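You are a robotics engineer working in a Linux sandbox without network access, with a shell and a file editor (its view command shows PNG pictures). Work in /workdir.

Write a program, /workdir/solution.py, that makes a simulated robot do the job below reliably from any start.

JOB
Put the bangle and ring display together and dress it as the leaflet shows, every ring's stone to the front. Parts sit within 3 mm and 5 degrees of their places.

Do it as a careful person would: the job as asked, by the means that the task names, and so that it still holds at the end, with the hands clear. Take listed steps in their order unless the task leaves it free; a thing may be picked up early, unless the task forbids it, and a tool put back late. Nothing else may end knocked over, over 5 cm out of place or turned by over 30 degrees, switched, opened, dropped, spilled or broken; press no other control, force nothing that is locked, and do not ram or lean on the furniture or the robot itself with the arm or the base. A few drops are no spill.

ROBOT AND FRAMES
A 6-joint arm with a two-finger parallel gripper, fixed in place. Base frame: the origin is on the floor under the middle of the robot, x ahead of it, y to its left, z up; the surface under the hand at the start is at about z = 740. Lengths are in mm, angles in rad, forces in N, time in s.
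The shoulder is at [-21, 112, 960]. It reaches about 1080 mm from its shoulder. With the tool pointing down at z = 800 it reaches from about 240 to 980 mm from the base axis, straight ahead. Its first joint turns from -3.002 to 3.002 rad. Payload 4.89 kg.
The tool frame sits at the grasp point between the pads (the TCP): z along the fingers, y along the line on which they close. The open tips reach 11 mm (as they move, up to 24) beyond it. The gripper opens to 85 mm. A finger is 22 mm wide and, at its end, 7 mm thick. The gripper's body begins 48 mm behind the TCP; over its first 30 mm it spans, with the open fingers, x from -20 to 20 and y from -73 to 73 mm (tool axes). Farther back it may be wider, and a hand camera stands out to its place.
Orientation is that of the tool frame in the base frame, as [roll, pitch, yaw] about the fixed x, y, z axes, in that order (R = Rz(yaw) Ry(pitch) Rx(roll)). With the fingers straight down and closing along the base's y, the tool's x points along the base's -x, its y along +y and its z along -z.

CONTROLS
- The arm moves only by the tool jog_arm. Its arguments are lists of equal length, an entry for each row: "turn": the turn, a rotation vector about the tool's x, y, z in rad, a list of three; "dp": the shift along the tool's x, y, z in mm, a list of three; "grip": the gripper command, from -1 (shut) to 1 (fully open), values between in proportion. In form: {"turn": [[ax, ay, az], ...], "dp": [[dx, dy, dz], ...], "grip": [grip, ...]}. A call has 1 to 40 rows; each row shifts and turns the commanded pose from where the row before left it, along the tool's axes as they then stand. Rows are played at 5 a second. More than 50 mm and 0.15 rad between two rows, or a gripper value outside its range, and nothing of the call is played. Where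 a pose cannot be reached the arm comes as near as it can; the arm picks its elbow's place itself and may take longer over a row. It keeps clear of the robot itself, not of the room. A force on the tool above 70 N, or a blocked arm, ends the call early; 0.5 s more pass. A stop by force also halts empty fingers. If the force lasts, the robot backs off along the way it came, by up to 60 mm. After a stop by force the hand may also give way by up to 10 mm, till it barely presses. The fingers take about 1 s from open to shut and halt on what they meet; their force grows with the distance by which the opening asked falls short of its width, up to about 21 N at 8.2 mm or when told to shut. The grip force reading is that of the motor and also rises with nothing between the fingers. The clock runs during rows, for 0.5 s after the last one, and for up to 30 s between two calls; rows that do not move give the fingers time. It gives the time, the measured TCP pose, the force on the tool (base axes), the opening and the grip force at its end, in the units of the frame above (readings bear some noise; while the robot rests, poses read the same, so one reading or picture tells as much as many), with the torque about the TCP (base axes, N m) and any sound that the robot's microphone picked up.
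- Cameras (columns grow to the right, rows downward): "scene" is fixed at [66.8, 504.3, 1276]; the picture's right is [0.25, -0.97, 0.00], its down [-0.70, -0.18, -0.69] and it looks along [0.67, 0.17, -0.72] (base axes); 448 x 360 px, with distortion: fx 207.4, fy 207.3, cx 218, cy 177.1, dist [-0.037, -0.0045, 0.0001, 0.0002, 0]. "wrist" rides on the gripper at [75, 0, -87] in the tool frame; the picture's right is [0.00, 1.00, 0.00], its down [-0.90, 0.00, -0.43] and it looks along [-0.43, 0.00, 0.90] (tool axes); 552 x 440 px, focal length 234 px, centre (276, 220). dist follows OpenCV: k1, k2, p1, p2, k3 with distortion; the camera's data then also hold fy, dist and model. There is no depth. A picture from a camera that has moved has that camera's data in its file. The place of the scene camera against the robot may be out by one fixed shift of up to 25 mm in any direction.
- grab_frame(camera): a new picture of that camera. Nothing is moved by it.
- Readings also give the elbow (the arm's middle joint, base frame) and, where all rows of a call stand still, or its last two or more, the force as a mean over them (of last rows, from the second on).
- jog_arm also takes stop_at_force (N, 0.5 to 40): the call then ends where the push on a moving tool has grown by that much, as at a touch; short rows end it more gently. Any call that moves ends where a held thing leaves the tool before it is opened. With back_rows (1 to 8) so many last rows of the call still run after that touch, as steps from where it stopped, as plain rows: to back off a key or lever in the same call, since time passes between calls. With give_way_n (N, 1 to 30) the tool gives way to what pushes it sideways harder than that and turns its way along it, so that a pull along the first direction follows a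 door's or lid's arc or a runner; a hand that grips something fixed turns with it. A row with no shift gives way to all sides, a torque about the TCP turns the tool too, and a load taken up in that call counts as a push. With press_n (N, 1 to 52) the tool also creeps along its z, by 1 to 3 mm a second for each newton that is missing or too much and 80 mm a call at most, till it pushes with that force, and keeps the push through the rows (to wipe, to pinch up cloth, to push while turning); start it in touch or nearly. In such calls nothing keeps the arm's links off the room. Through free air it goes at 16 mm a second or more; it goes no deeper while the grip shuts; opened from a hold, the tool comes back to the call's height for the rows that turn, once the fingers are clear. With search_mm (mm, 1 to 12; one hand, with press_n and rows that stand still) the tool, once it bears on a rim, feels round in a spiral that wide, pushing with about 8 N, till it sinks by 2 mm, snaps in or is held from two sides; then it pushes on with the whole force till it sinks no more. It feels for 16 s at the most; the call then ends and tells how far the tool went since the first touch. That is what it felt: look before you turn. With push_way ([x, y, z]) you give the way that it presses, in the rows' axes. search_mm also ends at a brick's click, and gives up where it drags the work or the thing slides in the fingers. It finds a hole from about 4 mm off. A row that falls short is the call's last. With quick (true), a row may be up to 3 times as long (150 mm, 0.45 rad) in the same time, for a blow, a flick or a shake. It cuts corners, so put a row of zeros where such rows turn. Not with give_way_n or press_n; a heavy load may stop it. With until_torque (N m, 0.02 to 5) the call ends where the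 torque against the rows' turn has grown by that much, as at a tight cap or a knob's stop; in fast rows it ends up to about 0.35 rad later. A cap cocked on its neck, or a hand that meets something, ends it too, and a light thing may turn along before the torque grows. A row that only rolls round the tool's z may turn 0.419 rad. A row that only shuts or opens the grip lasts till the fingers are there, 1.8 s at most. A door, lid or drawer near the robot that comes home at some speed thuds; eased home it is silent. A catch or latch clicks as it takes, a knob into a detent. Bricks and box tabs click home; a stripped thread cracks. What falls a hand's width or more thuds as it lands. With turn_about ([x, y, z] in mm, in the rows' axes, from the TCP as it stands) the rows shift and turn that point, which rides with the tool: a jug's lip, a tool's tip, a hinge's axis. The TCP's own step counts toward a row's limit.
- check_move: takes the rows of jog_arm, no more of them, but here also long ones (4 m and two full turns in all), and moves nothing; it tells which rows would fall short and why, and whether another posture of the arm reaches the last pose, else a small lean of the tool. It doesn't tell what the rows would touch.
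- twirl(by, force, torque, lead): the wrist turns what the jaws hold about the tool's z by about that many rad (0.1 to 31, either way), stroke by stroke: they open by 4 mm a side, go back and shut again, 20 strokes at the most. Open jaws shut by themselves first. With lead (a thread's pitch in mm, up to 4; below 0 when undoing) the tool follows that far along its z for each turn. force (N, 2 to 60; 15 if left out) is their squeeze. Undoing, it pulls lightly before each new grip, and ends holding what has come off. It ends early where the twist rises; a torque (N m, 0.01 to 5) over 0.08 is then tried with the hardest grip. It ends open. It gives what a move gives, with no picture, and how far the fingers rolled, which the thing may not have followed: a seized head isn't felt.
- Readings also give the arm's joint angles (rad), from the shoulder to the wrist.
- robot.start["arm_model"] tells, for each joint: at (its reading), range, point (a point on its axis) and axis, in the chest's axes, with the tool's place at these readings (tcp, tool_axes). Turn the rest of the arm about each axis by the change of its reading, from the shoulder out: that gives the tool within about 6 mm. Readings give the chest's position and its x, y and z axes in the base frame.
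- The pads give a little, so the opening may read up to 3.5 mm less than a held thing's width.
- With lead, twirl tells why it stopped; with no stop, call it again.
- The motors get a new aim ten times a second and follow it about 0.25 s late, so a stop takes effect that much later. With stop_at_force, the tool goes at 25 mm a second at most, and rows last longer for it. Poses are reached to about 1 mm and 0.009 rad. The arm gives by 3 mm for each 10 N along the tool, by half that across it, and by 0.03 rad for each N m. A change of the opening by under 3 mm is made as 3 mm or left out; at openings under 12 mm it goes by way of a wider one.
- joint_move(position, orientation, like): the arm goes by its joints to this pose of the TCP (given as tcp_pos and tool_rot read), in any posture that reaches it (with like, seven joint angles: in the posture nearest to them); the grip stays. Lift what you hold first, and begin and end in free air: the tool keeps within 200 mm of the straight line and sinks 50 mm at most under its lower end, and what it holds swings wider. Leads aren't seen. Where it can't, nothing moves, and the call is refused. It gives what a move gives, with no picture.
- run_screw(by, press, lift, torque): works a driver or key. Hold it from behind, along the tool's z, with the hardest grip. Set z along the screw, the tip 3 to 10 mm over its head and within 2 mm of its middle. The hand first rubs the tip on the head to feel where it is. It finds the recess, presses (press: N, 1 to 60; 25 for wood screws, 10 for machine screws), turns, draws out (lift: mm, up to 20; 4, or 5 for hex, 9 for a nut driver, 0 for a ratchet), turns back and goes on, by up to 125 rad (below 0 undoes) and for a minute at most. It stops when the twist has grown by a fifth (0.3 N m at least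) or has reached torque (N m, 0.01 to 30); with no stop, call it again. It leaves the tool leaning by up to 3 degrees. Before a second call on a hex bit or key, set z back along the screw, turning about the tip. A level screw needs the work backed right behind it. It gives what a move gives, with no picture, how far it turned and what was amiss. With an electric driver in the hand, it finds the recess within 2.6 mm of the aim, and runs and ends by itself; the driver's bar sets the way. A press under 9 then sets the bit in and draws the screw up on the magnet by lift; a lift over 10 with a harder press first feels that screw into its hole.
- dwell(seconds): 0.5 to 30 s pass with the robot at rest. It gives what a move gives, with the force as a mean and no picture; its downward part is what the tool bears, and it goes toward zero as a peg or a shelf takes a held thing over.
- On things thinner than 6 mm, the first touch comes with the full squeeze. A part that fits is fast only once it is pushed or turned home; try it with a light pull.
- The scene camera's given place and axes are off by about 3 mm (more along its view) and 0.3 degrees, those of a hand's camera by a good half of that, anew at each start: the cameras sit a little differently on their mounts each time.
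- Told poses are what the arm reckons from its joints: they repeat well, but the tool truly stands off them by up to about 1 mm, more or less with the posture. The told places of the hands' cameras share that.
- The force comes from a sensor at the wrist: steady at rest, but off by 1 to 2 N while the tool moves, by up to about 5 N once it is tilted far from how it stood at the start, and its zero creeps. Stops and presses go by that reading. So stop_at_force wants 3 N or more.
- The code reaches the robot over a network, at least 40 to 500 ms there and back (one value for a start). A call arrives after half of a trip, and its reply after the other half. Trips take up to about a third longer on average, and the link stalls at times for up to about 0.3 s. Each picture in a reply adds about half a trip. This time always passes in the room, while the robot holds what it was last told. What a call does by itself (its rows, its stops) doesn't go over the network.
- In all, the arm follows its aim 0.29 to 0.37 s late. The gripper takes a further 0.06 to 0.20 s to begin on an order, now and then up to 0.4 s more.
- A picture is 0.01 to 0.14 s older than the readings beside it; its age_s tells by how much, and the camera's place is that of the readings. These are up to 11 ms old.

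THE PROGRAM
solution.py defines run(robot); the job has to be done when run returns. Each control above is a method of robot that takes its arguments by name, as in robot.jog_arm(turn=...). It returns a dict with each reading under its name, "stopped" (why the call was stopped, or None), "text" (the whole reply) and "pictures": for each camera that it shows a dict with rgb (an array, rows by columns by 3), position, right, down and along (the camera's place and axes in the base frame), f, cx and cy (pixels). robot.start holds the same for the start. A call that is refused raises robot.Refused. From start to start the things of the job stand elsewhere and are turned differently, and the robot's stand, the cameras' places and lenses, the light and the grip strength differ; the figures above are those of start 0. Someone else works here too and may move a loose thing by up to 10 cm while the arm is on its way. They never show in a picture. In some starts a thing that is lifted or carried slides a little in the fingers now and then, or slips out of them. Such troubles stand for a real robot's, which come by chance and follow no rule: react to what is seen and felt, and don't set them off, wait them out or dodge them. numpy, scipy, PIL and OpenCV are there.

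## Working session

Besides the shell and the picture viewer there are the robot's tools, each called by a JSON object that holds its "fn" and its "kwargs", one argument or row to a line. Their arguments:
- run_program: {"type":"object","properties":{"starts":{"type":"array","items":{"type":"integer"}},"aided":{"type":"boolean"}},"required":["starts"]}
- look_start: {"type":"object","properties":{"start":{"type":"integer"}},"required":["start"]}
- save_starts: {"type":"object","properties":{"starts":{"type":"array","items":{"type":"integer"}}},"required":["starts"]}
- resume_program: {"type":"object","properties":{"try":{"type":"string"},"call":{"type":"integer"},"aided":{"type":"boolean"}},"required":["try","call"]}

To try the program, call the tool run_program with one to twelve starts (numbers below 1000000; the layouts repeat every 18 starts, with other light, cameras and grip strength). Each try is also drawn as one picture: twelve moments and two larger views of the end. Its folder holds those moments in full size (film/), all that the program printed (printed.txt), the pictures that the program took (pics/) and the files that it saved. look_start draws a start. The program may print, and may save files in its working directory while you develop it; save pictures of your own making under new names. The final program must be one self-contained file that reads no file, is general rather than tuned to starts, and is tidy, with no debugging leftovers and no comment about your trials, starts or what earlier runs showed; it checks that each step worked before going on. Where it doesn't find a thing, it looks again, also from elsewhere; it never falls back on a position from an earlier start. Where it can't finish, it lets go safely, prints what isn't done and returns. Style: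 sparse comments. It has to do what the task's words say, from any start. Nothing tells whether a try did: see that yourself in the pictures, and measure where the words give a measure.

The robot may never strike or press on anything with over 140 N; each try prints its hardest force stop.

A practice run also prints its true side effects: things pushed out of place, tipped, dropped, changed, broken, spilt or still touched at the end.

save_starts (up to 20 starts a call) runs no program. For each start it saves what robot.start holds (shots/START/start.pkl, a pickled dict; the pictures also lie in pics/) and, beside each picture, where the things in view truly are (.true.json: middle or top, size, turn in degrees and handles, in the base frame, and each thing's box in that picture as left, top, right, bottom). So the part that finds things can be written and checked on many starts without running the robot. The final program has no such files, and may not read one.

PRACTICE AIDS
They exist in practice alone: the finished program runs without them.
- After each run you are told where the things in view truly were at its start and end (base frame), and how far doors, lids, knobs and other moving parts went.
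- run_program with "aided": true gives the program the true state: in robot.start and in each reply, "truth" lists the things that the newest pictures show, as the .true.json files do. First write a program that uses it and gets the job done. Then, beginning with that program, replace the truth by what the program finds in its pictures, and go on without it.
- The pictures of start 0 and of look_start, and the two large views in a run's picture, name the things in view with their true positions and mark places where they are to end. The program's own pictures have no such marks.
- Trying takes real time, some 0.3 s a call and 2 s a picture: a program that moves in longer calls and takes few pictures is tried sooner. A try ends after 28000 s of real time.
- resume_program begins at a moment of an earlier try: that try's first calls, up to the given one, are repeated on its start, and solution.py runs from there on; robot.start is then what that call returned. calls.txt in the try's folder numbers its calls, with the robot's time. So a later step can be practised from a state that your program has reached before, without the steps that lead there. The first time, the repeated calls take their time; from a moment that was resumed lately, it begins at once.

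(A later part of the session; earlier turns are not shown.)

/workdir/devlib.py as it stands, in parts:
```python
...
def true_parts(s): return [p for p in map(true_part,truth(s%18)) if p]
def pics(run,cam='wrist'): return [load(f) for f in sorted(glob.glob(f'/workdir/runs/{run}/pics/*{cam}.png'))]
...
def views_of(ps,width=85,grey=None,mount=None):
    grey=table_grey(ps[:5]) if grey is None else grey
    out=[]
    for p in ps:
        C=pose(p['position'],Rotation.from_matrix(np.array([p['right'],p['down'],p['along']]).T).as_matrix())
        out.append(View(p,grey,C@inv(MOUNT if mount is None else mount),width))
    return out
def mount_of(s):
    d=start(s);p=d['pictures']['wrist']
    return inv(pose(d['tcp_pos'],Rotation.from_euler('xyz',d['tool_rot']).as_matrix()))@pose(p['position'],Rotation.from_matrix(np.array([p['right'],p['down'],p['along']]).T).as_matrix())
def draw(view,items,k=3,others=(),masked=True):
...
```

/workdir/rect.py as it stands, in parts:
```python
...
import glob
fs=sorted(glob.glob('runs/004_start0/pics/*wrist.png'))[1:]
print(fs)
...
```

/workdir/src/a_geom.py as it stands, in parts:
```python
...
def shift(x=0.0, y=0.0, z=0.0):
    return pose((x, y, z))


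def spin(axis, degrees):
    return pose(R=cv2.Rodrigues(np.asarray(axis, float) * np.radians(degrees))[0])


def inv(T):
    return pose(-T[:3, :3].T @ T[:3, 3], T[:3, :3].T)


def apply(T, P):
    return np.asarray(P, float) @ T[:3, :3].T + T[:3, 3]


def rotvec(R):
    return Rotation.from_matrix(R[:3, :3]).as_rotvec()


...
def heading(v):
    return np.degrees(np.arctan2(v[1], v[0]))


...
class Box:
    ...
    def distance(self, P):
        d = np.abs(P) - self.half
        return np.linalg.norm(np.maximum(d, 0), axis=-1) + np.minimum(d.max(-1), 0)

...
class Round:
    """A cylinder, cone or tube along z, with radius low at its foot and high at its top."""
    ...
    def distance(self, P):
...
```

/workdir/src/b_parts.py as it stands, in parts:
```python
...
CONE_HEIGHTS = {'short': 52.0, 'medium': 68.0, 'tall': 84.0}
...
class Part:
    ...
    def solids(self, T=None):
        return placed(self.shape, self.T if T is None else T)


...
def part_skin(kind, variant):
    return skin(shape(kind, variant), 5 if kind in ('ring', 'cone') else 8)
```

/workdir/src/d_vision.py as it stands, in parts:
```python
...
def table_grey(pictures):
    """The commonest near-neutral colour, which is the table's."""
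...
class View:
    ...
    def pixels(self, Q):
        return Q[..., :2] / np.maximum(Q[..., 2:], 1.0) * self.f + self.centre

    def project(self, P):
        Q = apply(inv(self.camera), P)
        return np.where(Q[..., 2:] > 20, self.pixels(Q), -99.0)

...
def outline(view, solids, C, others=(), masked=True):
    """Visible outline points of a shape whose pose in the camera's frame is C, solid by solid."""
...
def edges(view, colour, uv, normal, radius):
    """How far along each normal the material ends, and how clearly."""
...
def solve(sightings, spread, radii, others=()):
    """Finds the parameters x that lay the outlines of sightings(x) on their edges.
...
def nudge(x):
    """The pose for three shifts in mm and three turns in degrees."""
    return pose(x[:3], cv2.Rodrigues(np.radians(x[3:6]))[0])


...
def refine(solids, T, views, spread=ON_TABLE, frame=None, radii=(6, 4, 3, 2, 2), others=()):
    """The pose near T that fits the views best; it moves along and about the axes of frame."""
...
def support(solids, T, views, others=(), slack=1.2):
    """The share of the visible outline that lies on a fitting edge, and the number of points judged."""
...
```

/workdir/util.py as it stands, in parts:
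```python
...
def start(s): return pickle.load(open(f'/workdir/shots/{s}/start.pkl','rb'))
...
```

View /workdir/v/m.png

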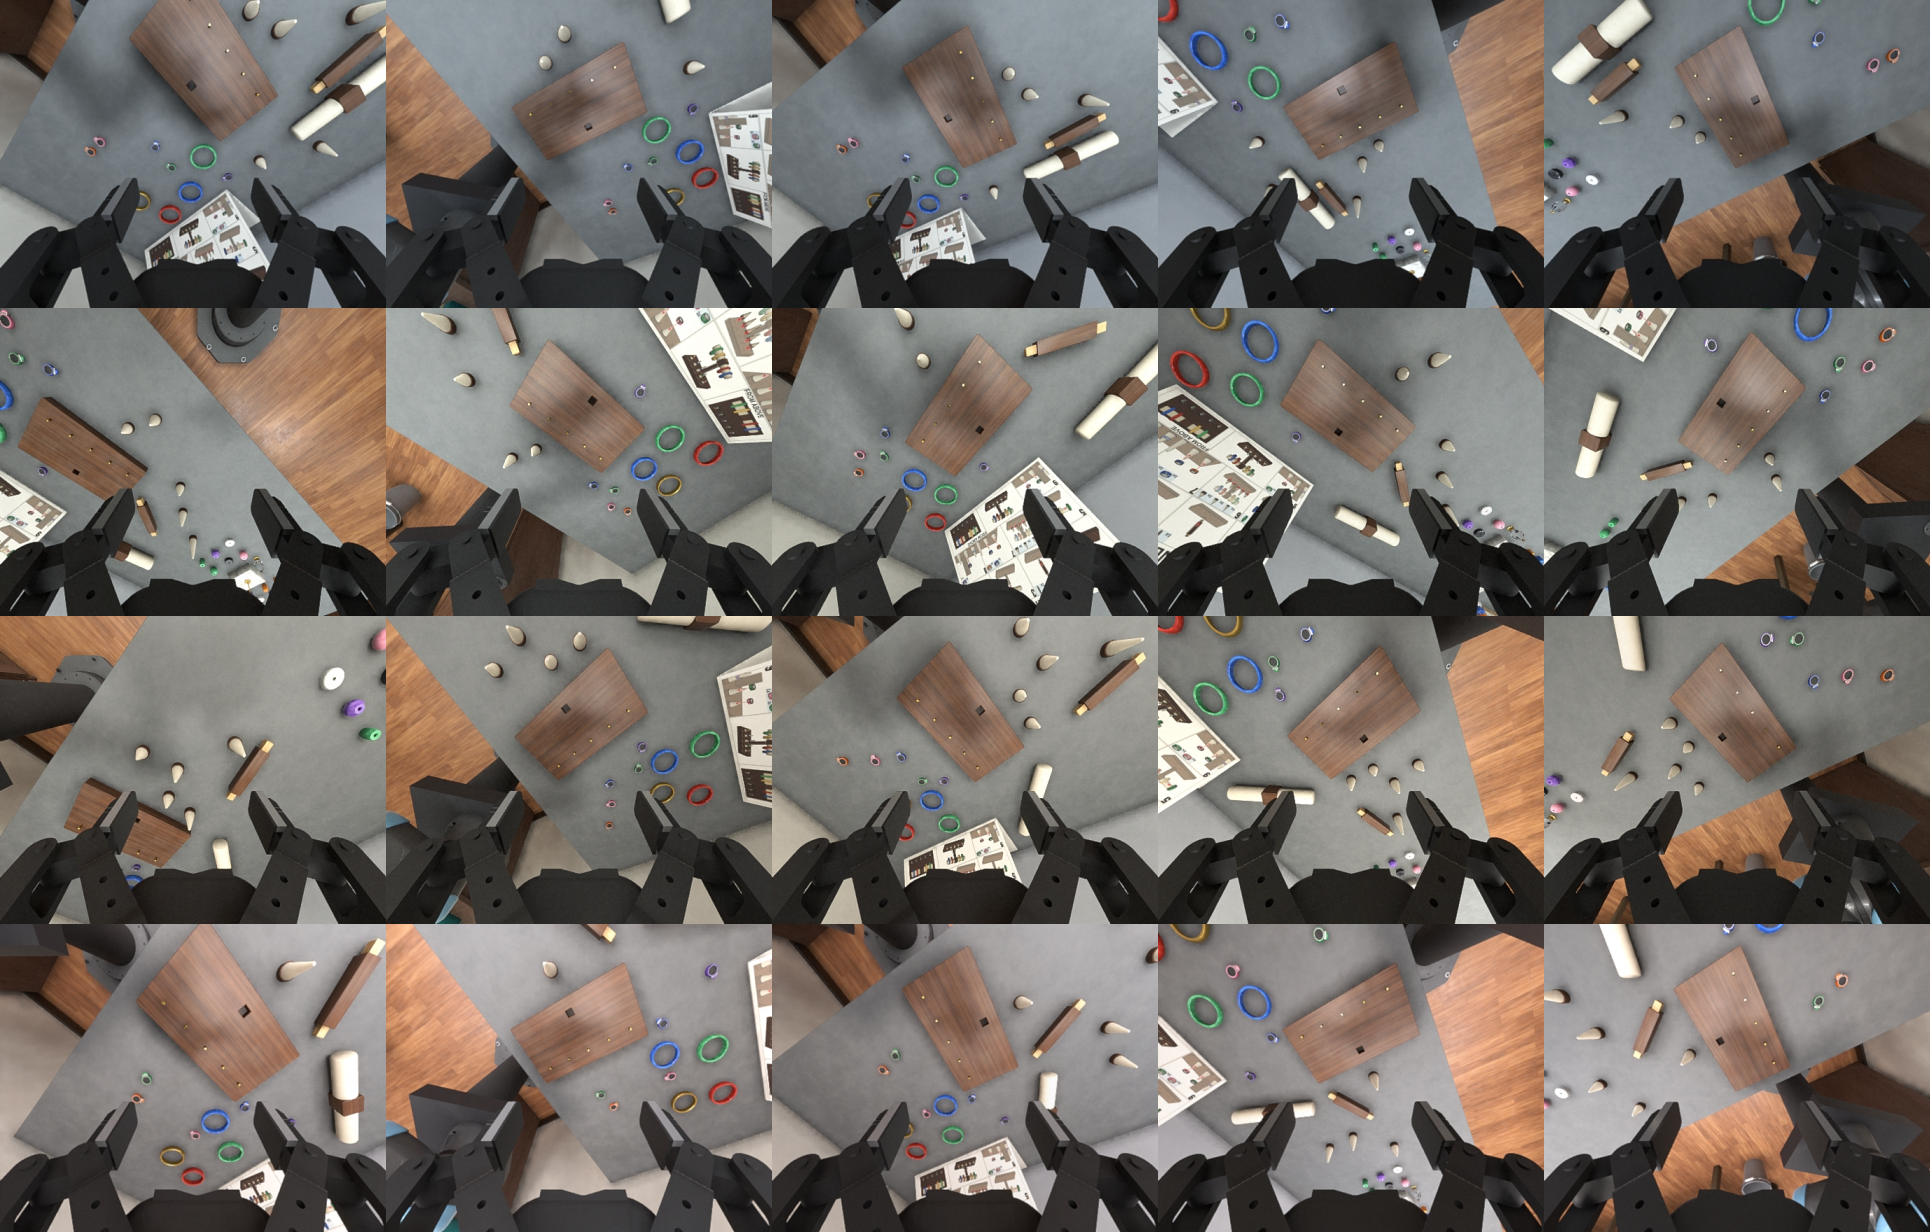

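```bash
cd /workdir; python -c "
from devlib import *
for s in range(18):
    ps=true_parts(s)
    b=[p for p in ps if p.kind=='board'][0]
    d=start(s)
    print(s,'board',b.T[:2,3].round(),round(heading(b.T[:3,0])),'tcp',np.round(d['tcp_pos']), 'n',len(ps))
    print('    ',' '.join(f'{str(p).replace(\" \",\"_\")[:9]}({q[0]:.0f},{q[1]:.0f})' for p in ps[:] if p is not b for q in [apply(inv(b.T),p.T[:3,3])]))
" | head -60
```

```text
0 board [330. 456.] -138 tcp [ 420.  424. 1077.] n 16
     post(-194,-235) bar(-262,-197) green_ban(-162,152) gilt_bang(-142,412) red_bangl(-254,380) blue_bang(-229,264) short_con(22,-129) orange_ri(61,378) medium_co(-44,-157) blue_ring(-50,234) tall_cone(-127,-284) purple_ri(-266,140) medium_co(-353,-108) green_rin(-127,244) short_con(-280,41)
1 board [377. 512.] -45 tcp [225. 600. 996.] n 16
     post(-269,152) bar(-120,271) green_ban(190,157) gilt_bang(354,51) red_bangl(325,178) blue_bang(221,33) short_con(-207,-95) orange_ri(290,-194) medium_co(-105,190) blue_ring(131,-181) tall_cone(-326,56) purple_ri(52,193) medium_co(-221,-15) green_rin(266,-72) short_con(-41,-160)
2 board [365. 446.] -52 tcp [ 412.  271. 1001.] n 16
     post(-278,73) bar(-209,283) green_ban(210,182) gilt_bang(341,109) red_bangl(313,201) blue_bang(219,70) short_con(-160,181) orange_ri(307,-104) medium_co(-228,-29) blue_ring(164,-151) tall_cone(-387,166) purple_ri(-14,225) medium_co(-421,-78) green_rin(235,-63) short_con(-69,201)
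3 board [423. 440.] -45 tcp [ 199.  510. 1049.] n 16
     post(-306,60) bar(-58,215) green_ban(232,140) gilt_bang(352,30) red_bangl(342,137) blue_bang(247,23) short_con(69,-192) orange_ri(433,-38) medium_co(-282,247) blue_ring(151,-182) tall_cone(-381,-117) purple_ri(84,174) medium_co(-194,-28) green_rin(225,-99) short_con(-199,-129)
4 board [ 533. -547.] -132 tcp [ 416. -247. 1096.] n 16
     post(-257,69) bar(-281,263) green_ban(234,106) gilt_bang(356,6) red_bangl(357,146) blue_bang(250,-2) short_con(-262,-100) orange_ri(332,-150) medium_co(-79,-216) blue_ring(173,-142) tall_cone(-449,47) purple_ri(83,136) medium_co(-336,-26) green_rin(237,-113) short_con(-39,-149)
5 board [292. 414.] 56 tcp [  24.  590. 1006.] n 16
     post(154,313) bar(331,7) green_ban(231,-269) gilt_bang(63,-339) red_bangl(153,-423) blue_bang(120,-245) short_con(-71,218) orange_ri(-145,-343) medium_co(17,225) blue_ring(-43,-205) tall_cone(88,347) purple_ri(95,-163) medium_co(113,132) green_rin(49,-219) short_con(39,144)
6 board [393. 534.] -44 tcp [  84.  548. 1032.] n 14
     post(-280,137) bar(-265,268) green_ban(244,126) gilt_bang(373,27) red_bangl(340,131) blue_bang(232,14) short_con(-408,122) orange_ri(365,-111) medium_co(-242,32) tall_cone(-41,-177) purple_ri(123,156) medium_co(-315,-28) short_con(-224,-73)
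7 board [289. 412.] 43 tcp [ 308.  355. 1012.] n 16
     post(106,205) bar(335,110) green_ban(299,-207) gilt_bang(193,-348) red_bangl(306,-369) blue_bang(178,-166) short_con(-67,391) orange_ri(-14,-264) medium_co(164,328) blue_ring(198,-83) tall_cone(3,147) purple_ri(326,-19) medium_co(266,338) green_rin(-29,-205) short_con(50,441)
8 board [500. 560.] 44 tcp [ 226.  385. 1084.] n 16
     post(51,297) bar(266,211) green_ban(91,-199) gilt_bang(-9,-379) red_bangl(99,-360) blue_bang(-34,-155) short_con(-65,251) orange_ri(-36,-241) medium_co(-9,218) blue_ring(-128,-155) tall_cone(-15,143) purple_ri(110,-121) medium_co(-182,162) green_rin(-187,-244) short_con(-49,449)
9 board [301. 543.] -47 tcp [  86.  435. 1061.] n 16
     post(-266,55) bar(-65,255) green_ban(240,146) gilt_bang(376,47) red_bangl(365,149) blue_bang(256,34) short_con(-405,17) orange_ri(379,-167) medium_co(-343,128) blue_ring(140,-148) tall_cone(-147,-154) purple_ri(64,156) medium_co(-250,248) green_rin(207,-86) short_con(7,137)
10 board [357. 320.] -125 tcp [ 412.  297. 1035.] n 16
     post(-231,-312) bar(-353,-241) green_ban(-247,239) gilt_bang(-117,324) red_bangl(-227,380) blue_bang(-138,217) short_con(-205,-34) orange_ri(-59,416) medium_co(-78,-283) blue_ring(-45,176) tall_cone(-103,-400) purple_ri(-313,53) medium_co(-83,-169) green_rin(-14,239) short_con(-252,8)
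11 board [301. 569.] 140 tcp [ 510.  233. 1006.] n 16
     post(93,-165) bar(163,-327) green_ban(-403,-174) gilt_bang(-534,-71) red_bangl(-542,-191) blue_bang(-294,-81) short_con(253,-36) orange_ri(-507,80) medium_co(-77,-144) blue_ring(-223,119) tall_cone(-183,-311) purple_ri(-191,-162) medium_co(234,-105) green_rin(-374,-23) short_con(-127,-254)
12 board [596. 527.] 136 tcp [ 536.   82. 1039.] n 16
     post(280,-138) bar(119,-260) green_ban(-212,-140) gilt_bang(-333,-10) red_bangl(-327,-122) blue_bang(-214,-22) short_con(221,170) orange_ri(-387,96) medium_co(315,146) blue_ring(-119,184) tall_cone(94,-191) purple_ri(-63,-170) medium_co(86,163) green_rin(-183,172) short_con(243,-6)
13 board [446. 470.] -133 tcp [ 531.  179. 1090.] n 16
     post(-271,-265) bar(-415,-174) green_ban(-257,243) gilt_bang(-119,388) red_bangl(-231,412) blue_bang(-126,211) short_con(-85,-257) orange_ri(32,399) medium_co(-180,-241) blue_ring(-20,178) tall_cone(-192,-99) purple_ri(-234,37) medium_co(-40,-318) green_rin(2,267) short_con(12,-218)
14 board [429. 465.] -116 tcp [ 149.  543. 1041.] n 16
     post(-185,-224) bar(-387,-212) green_ban(-184,333) gilt_bang(-10,415) red_bangl(-131,432) blue_bang(-55,222) short_con(-290,112) orange_ri(149,304) medium_co(-85,-183) blue_ring(126,153) tall_cone(1,-183) purple_ri(-137,227) medium_co(-20,-296) green_rin(47,264) short_con(-258,-38)
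15 board [429. 500.] -45 tcp [ 247.  514. 1012.] n 16
     post(-312,54) bar(-322,225) green_ban(235,131) gilt_bang(331,40) red_bangl(336,132) blue_bang(214,11) short_con(-429,-78) orange_ri(281,-169) medium_co(-177,-177) blue_ring(71,-172) tall_cone(-260,-76) purple_ri(76,129) medium_co(-361,-149) green_rin(202,-175) short_con(-62,231)
16 board [331. 406.] 17 tcp [ 160.  438. 1046.] n 16
     post(133,284) bar(-166,304) green_ban(340,-78) gilt_bang(304,-216) red_bangl(396,-182) blue_bang(241,-129) short_con(324,222) orange_ri(125,-326) medium_co(-36,425) blue_ring(154,-129) tall_cone(6,252) purple_ri(266,24) medium_co(123,416) green_rin(71,-213) short_con(-75,216)
17 board [667. 294.] -90 tcp [ 527.  317. 1038.] n 16
     post(-294,76) bar(-125,224) green_ban(226,118) gilt_bang(338,5) red_bangl(359,120) blue_bang(211,-4) short_con(71,-146) orange_ri(302,-139) medium_co(-190,-237) blue_ring(117,-198) tall_cone(-212,-137) purple_ri(76,135) medium_co(-337,265) green_rin(168,-156) short_con(-347,-120)
```

```bash
cd /workdir; cat > t_fit.py <<'E'
from devlib import *
for s in (0,4,5,7,10,12,13,17):
    V=views_of(pics(f'007_start{s}'),mount=mount_of(s))
    ps=true_parts(s); b=[p for p in ps if p.kind=='board'][0]
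    others=[x for p in ps if p is not b for x in p.solids()]
    t=time.time()
    def sight(x):
        T=b.T@nudge(np.r_[x[0],x[1],x[9],0,0,x[2]])
        return [(v,b.shape,inv(v.told@nudge(x[3:9]))@T,True) for v in V[1:]]
    x=solve(sight,[10,10,10,3,3,3,.3,.3,.3,0],(5,3,2,2),others)
    print(s,x.round(2),round(time.time()-t,1))
    for v in V: v.camera=v.told@nudge(x[3:9])
    T=b.T@nudge(np.r_[x[0],x[1],0,0,0,x[2]])
    for v in V[1:]:
        F=refine(b.shape,T,[v],spread=(5,5,5,0,0,5),frame=T,radii=(2,2),others=others)
        d=inv(T)@F; print('   ',d[:3,3].round(2),round(heading(d[:3,0]),2),np.round(support(b.shape,T,[v],others),2),end=';')
    print()
    if s==0: cv2.imwrite('v/m.png',np.vstack([np.hstack([draw(v,[(b.shape,T)],2,others) for v in V[a:a+2]]) for a in (5,7)]))
E
python t_fit.py
```

```text
0 [-0.38  1.15 -0.12 -1.47  0.72 -3.05 -0.    0.05  0.1   0.  ] 0.2
    [-0.44  0.58 -0.05] -0.33 [  0.94 218.  ];    [ 0.3 -0.3 -0. ] -0.03 [  0.95 221.  ];    [-0.15 -0.54  0.12] 0.08 [  0.97 218.  ];    [ 0.72 -0.39 -1.66] 0.06 [  0.95 221.  ];    [-0.01 -0.24 -0.7 ] 0.01 [  0.98 170.  ];    [-0.1   0.03  0.29] -0.0 [  0.97 216.  ];    [ 0.29  0.01 -0.22] 0.07 [  0.98 163.  ];    [-0.02  0.33  0.29] -0.02 [  0.97 205.  ];
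4 [ 2.39 -0.61 -0.46  1.2   2.01  1.45  0.33  0.01 -0.23  0.  ] 0.2
    [ 0.22 -0.28 -1.64] 0.07 [  0.97 221.  ];    [ 0.16 -0.11 -1.07] -0.07 [  0.96 222.  ];    [ 0.44  0.14 -1.72] 0.06 [  0.98 222.  ];    [ 0.62 -0.06 -3.74] 0.04 [  0.96 223.  ];    [0.67 0.   0.54] -0.03 [  0.92 178.  ];    [-0.89  0.53  0.67] 0.1 [  0.94 205.  ];    [-1.2  -0.03 -0.12] -0.05 [  0.91 175.  ];    [ 0.48 -0.18  0.8 ] 0.0 [  0.96 197.  ];
5 [-0.22 -0.37 -0.44  0.07  2.56 -4.38 -0.23  0.09  0.16  0.  ] 0.2
    [-0.53 -0.23 -1.86] -0.22 [  0.95 218.  ];    [-0.33  0.82  0.14] 0.01 [  0.99 220.  ];    [-0.27  0.6   0.49] -0.02 [  0.98 219.  ];    [-0.97  0.37 -1.52] -0.02 [  0.95 219.  ];    [ 0.1  -0.77 -0.2 ] -0.04 [  0.92 181.  ];    [0.37 0.03 0.36] -0.03 [  0.98 205.  ];    [-0.18 -0.04 -0.19] 0.05 [  0.99 178.  ];    [ 0.02 -0.18 -0.16] 0.07 [  0.95 198.  ];
7 [-0.44  0.21  0.27 -0.79  1.69  2.51 -0.06 -0.04  0.    0.  ] 0.2
    [0.05 0.01 0.12] 0.07 [  0.9 222. ];    [-0.38  0.46  0.19] -0.0 [  0.95 225.  ];    [ 0.59  0.3  -1.06] -0.03 [  0.96 221.  ];    [-0.92  0.11 -1.85] -0.01 [  0.92 225.  ];    [ 0.16 -0.33 -0.4 ] 0.09 [  0.84 164.  ];    [0.5  0.17 0.53] -0.03 [  0.99 212.  ];    [-0.08 -0.05  0.05] -0.02 [  0.98 157.  ];    [-0.02  0.03 -0.03] 0.05 [  0.97 200.  ];
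10 [-0.69  0.48  0.18 -1.19  0.09 -4.2   0.15  0.21  0.09  0.  ] 0.1
    [-0.47 -0.11 -2.43] 0.03 [  0.95 218.  ];    [-0.22 -0.47  0.16] 0.03 [  0.97 218.  ];    [-0.42 -0.46 -1.6 ] 0.07 [  0.99 219.  ];    [ 0.03 -0.18 -2.3 ] 0.08 [  0.98 219.  ];    [-0.03  0.3   0.08] 0.16 [  0.98 194.  ];    [-0.44 -0.03  0.54] 0.03 [  1. 203.];    [ 0.2  -0.01 -0.22] -0.04 [  0.98 189.  ];    [0.27 0.15 0.05] 0.03 [  0.98 193.  ];
12 [-1.17  0.54  0.62  0.48  1.74 -2.61  0.18  0.16 -0.45  0.  ] 0.2
    [ 0.1   0.48 -1.75] 0.05 [  0.97 220.  ];    [ 0.03 -0.1  -2.01] -0.05 [  0.98 220.  ];    [-0.36 -0.24 -1.7 ] 0.02 [  0.97 220.  ];    [-0.66 -0.09 -4.31] -0.06 [  0.9 220. ];    [-0.38 -0.02  0.25] -0.06 [  0.98 185.  ];    [ 0.33 -0.36  0.46] 0.1 [  0.99 206.  ];    [ 0.53 -0.01 -0.16] -0.09 [  0.98 182.  ];    [-0.16  0.    0.27] -0.08 [  0.96 198.  ];
13 [ 0.51 -0.18  0.45  0.38  0.64  1.24 -0.09 -0.01  0.09  0.  ] 0.1
    [-0.47 -0.17  0.75] -0.08 [  0.98 222.  ];    [ 0.1  -0.8   0.06] 0.06 [  0.98 223.  ];    [-0.47 -0.78 -1.38] -0.04 [  0.98 222.  ];    [-0.59 -0.79 -0.59] 0.06 [  0.98 223.  ];    [ 0.05  0.11 -0.14] 0.01 [  0.98 182.  ];    [-0.17  0.02 -0.02] -0.0 [  0.98 203.  ];    [ 0.34  0.05 -0.22] 0.11 [  0.99 177.  ];    [0.05 0.15 0.15] -0.03 [  0.99 194.  ];
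17 [ 1.25 -2.18  0.76  1.89  1.84  2.31  0.2   0.18 -0.22  0.  ] 0.1
    [ 0.84 -0.55 -2.16] 0.03 [  0.93 224.  ];    [-0.42  0.21 -0.61] -0.33 [  0.96 220.  ];    [ 0.25  0.66 -1.66] -0.07 [  0.96 225.  ];    [ 0.3  -0.91 -1.54] 0.01 [  0.95 220.  ];    [ 0.3   0.08 -0.01] 0.02 [  0.89 209.  ];    [-0.69  0.04  0.86] -0.03 [  0.97 187.  ];    [-0.19  0.17 -0.23] 0.04 [  0.86 199.  ];    [-0.14 -0.07  0.25] -0.05 [  0.93 173.  ];
```

View /workdir/v/m.png

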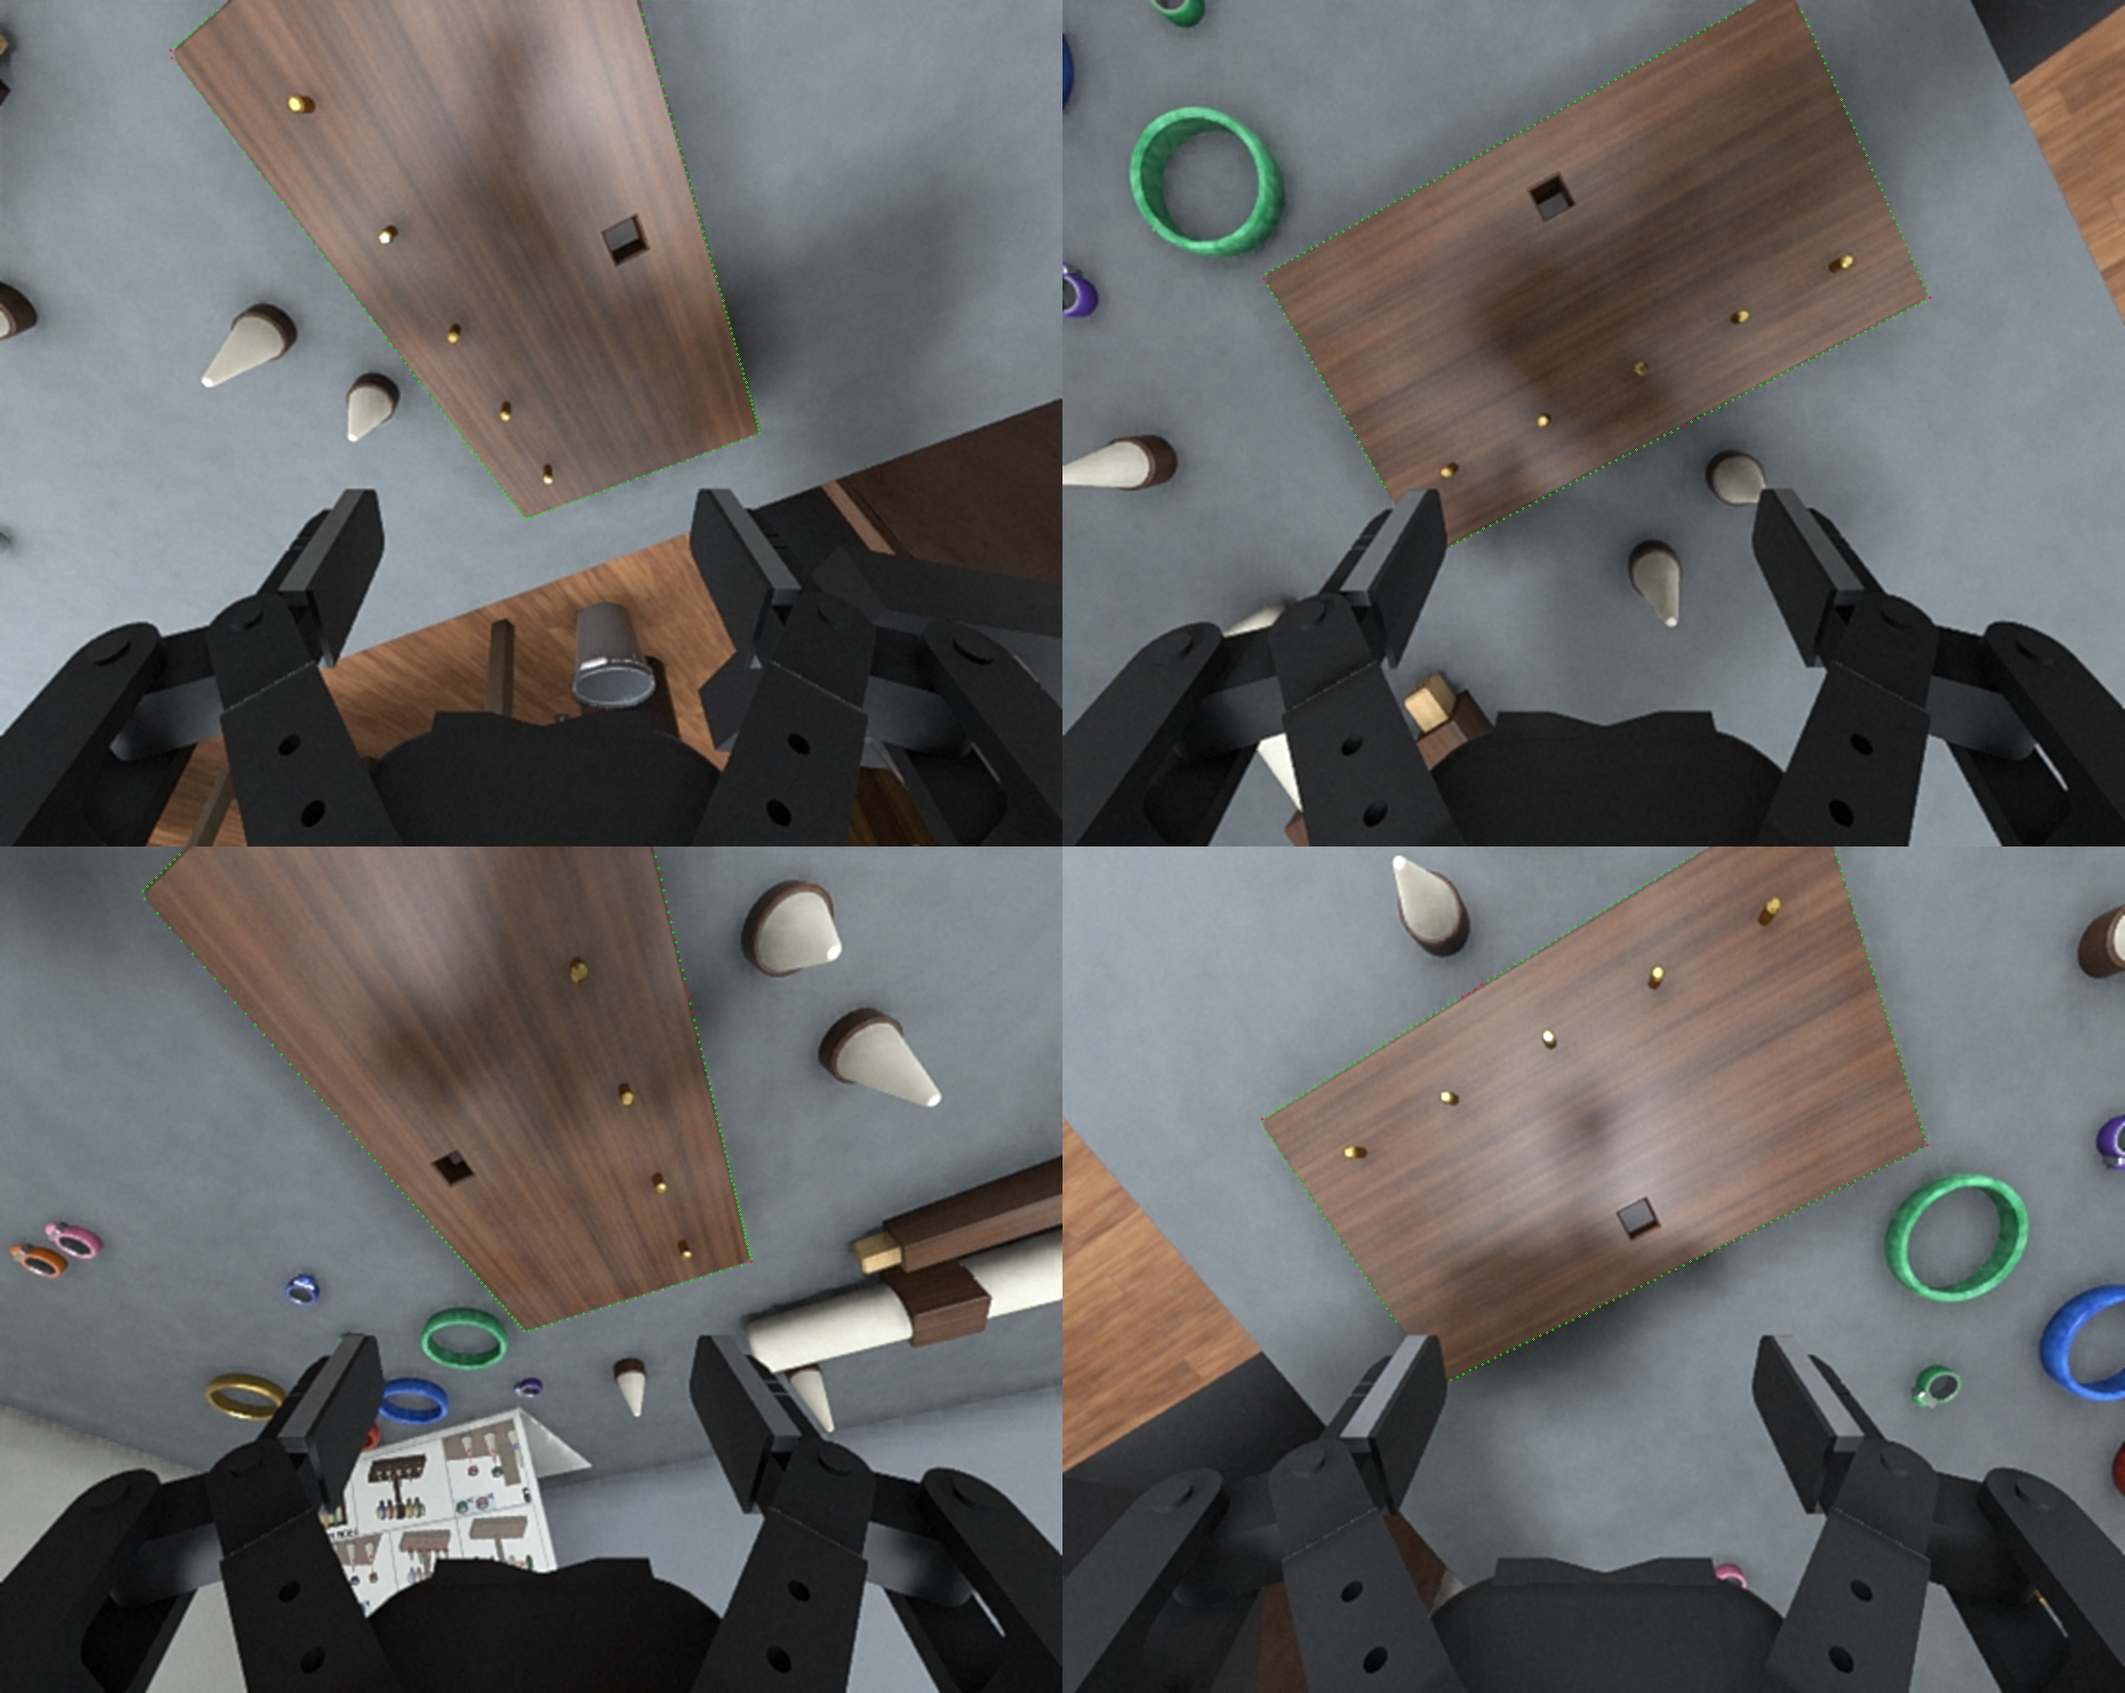

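```bash
cd /workdir; cat > t_dim.py <<'E'
from devlib import *
from scipy.optimize import minimize
s=0
ps7=pics('007_start0'); grey=table_grey(ps7[:5])
V=views_of(ps7[5:]+pics('004_start0')[13:],grey=grey,mount=mount_of(0))
fix=nudge(np.array([-1.47,0.72,-3.05,0,0.05,0.1]))
for v in V: v.camera=v.told@fix
ps=true_parts(0)
def fit(p,build,x0,views):
    others=[x for q in ps if q is not p for x in q.solids()]
    T=refine(p.shape,p.T,views,others=others)
    d=inv(p.T)@T
    print(p,'moved',(T[:3,3]-p.T[:3,3]).round(1),round(np.degrees(np.linalg.norm(rotvec(d))),1),np.round(support(p.shape,T,views,others),2),end=' ')
    x=np.r_[x0,0,0].astype(float)
    for it in range(3):
        sol=build(*x[:-2]); marks=[]
        for v in views:
            C=inv(v.camera)@shift(x[-2],x[-1])@T
            for so,P,N in outline(v,sol,C,others):
                uv=v.pixels(apply(C,P)); o,w=edges(v,so.colour,uv,N,3)
                marks.append((v,sol.index(so),apply(shift(x[-2],x[-1])@T,P),uv+N*o[:,None],w))
        def res(x):
            sol=build(*x[:-2]); out=[]
            for v,i,W,uv,w in marks:
                # signed distance of edge rays from the solid
                o=v.camera[:3,3]; r=np.c_[(uv-v.centre)/v.f,np.ones(len(uv))]@v.camera[:3,:3].T; r/=np.linalg.norm(r,axis=1)[:,None]
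                L=np.linalg.norm(W-o,axis=1)
                R=o+r[:,None]*(L[:,None]+np.linspace(-4,4,33))[...,None]
                d=sol[i].distance(apply(inv(shift(x[-2],x[-1])@T@sol[i].at),R)).min(1)
                out.append(d*np.sqrt(w)*v.f/L)
            return np.r_[np.concatenate(out),(x[:-2]-x0)*.05]
        from scipy.optimize import least_squares
        x=least_squares(res,x,loss='cauchy',f_scale=.4,diff_step=None,x_scale=1).x
    print(x.round(1))
for p in ps:
    near=[v for v in V if np.linalg.norm(v.camera[:3,3]-p.T[:3,3])<330]
    if not near: continue
    if p.kind=='bar': fit(p,lambda L,r,a,b,c:[Box((a,b,c),None,'wood')]+[Round(r,r,L-a/2,shift(s*(L+a/2)/2)@spin(Y,90),'cream') for s in (-1,1)],[128,22,46,46,46],near)
    if p.kind=='post': fit(p,lambda L,w,t,tl:[Box((w,w,L),None,'wood')]+[Box((t,t,tl),shift(z=s*(L+tl)/2),'beech') for s in (-1,1)],[120,28,16,22],near)
    if p.kind=='cone': fit(p,lambda r,f,lo,hi,h:[Round(r,r,f,shift(z=f/2),'wood'),Round(lo,hi,h-f,shift(z=(h+f)/2),'cream')],[15,14,13,2.5,CONE_HEIGHTS[p.variant]],near)
    if p.kind=='bangle': fit(p,lambda r,b,h:[Round(r,r,h,shift(z=h/2-7.5),p.variant,b)],[37,30,15],near)
    if p.kind=='ring': fit(p,lambda r,h,y,sr:[Round(r,r,h,shift(z=h/2-4.5),p.variant,9),Box((13.5,3.5,9),shift(y=-12.3)),Round(sr,3,5,shift(y=y)@spin(X,90),p.variant)],[11.5,9,-16.5,5],near)
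E
python t_dim.py
```

```text
post moved [ 0.5 -0.   0. ] 1.2 [  0.66 596.  ] [ 1.201e+02  2.740e+01  1.600e+01  2.160e+01 -1.000e-01 -1.000e-01]
bar moved [ 0.6 -0.4  0. ] 0.5 [  0.82 811.  ] [ 1.264e+02  2.210e+01  4.580e+01  4.610e+01  4.560e+01 -1.000e-01
 -0.000e+00]
green bangle moved [-0.4 -0.6  0. ] 2.2 [4.80e-01 5.84e+02] [37.2 32.1 15.3  0.6 -0. ]
gilt bangle moved [ 2.9 -2.6  0. ] 1.7 [ 0.69 34.  ] [36.4 32.1 14.7 -0.6 -0. ]
red bangle moved [ 3.3 -0.6  0. ] 0.1 [0.67 3.  ] [37. 30. 15.  0.  0.]
blue bangle moved [2.6 0.2 0. ] 0.4 [  0.44 133.  ] [37.3 32.6 14.2  0.2 -0.4]
short cone moved [-0.1  0.4  0. ] 3.8 [  0.71 620.  ] [15.3 15.9 13.2  3.3 50.1  0.3 -0.3]
orange ring moved [-0.1 -0.3  0. ] 3.5 [ 0.84 70.  ] [ 11.7   9.1 -16.6   5.5  -0.2   0. ]
medium cone moved [0.3 0.7 0. ] 1.7 [  0.75 720.  ] [15.2 16.4 13.2  3.  66.8  0.1 -0.5]
blue ring moved [ 0.6 -0.3  0. ] 3.9 [  0.78 132.  ] [ 11.7   9.3 -16.3   5.8  -0.2   0.4]
tall cone moved [1.  0.1 0. ] 14.9 [  0.58 198.  ] [15.3 16.9 13.2  2.3 84.  -0.1 -0.4]
purple ring moved [1.9 0.5 0. ] 9.0 [ 0.87 26.  ] [ 11.6   9.1 -14.3   6.9   0.   -0.2]
medium cone moved [ 3.3 -0.8  0. ] 1.6 [  0.94 110.  ] [15.3 15.  13.2  2.5 68.  -0.3  0.1]
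green ring moved [ 1.5 -1.4  0. ] 5.4 [  0.55 103.  ] [ 11.6  10.2 -16.2   6.4  -0.1   0. ]
short cone moved [1.2 1.6 0. ] 0.8 [ 0.77 38.  ] [15.3 14.8 12.6  2.5 52.  -0.1  0.3]
```

```bash
cd /workdir; cat > t_show.py <<'E'
from devlib import *
ps7=pics('007_start0'); grey=table_grey(ps7[:5])
V=views_of(ps7[5:]+pics('004_start0')[13:],grey=grey,mount=mount_of(0))
fix=nudge(np.array([-1.47,0.72,-3.05,0,0.05,0.1]))
for v in V: v.camera=v.told@fix
ps=true_parts(0); tiles=[]
for p in ps[1:]:
    if p.kind in('board',): continue
    others=[x for q in ps if q is not p for x in q.solids()]
    c=[(support(p.shape,p.T,[v],others)[1],i) for i,v in enumerate(V)]; c.sort(reverse=True)
    near=[V[i] for n,i in c[:3] if n]
    T=refine(p.shape,p.T,near,others=others)
    if c[0][0]<45: continue
    for v in near[:2]:
        uv=v.project(apply(T,part_skin(p.kind,p.variant))); m=(uv.min(0)+uv.max(0))/2; r=int((uv.max(0)-uv.min(0)).max()*.6)+4
        k=max(2,int(round(160/r)))
        im=draw(v,[(p.shape,T)],k,others); im=cv2.copyMakeBorder(im,900,900,900,900,0)
        x,y=(m*k).astype(int)+900; tiles.append(cv2.resize(im[y-r*k:y+r*k,x-r*k:x+r*k],(320,320),interpolation=cv2.INTER_AREA))
while len(tiles)%5: tiles.append(tiles[0]*0)
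cv2.imwrite('v/m.png',np.vstack([np.hstack(tiles[i:i+5]) for i in range(0,len(tiles),5)]))
E
python t_show.py
```

```text
(no output)
```

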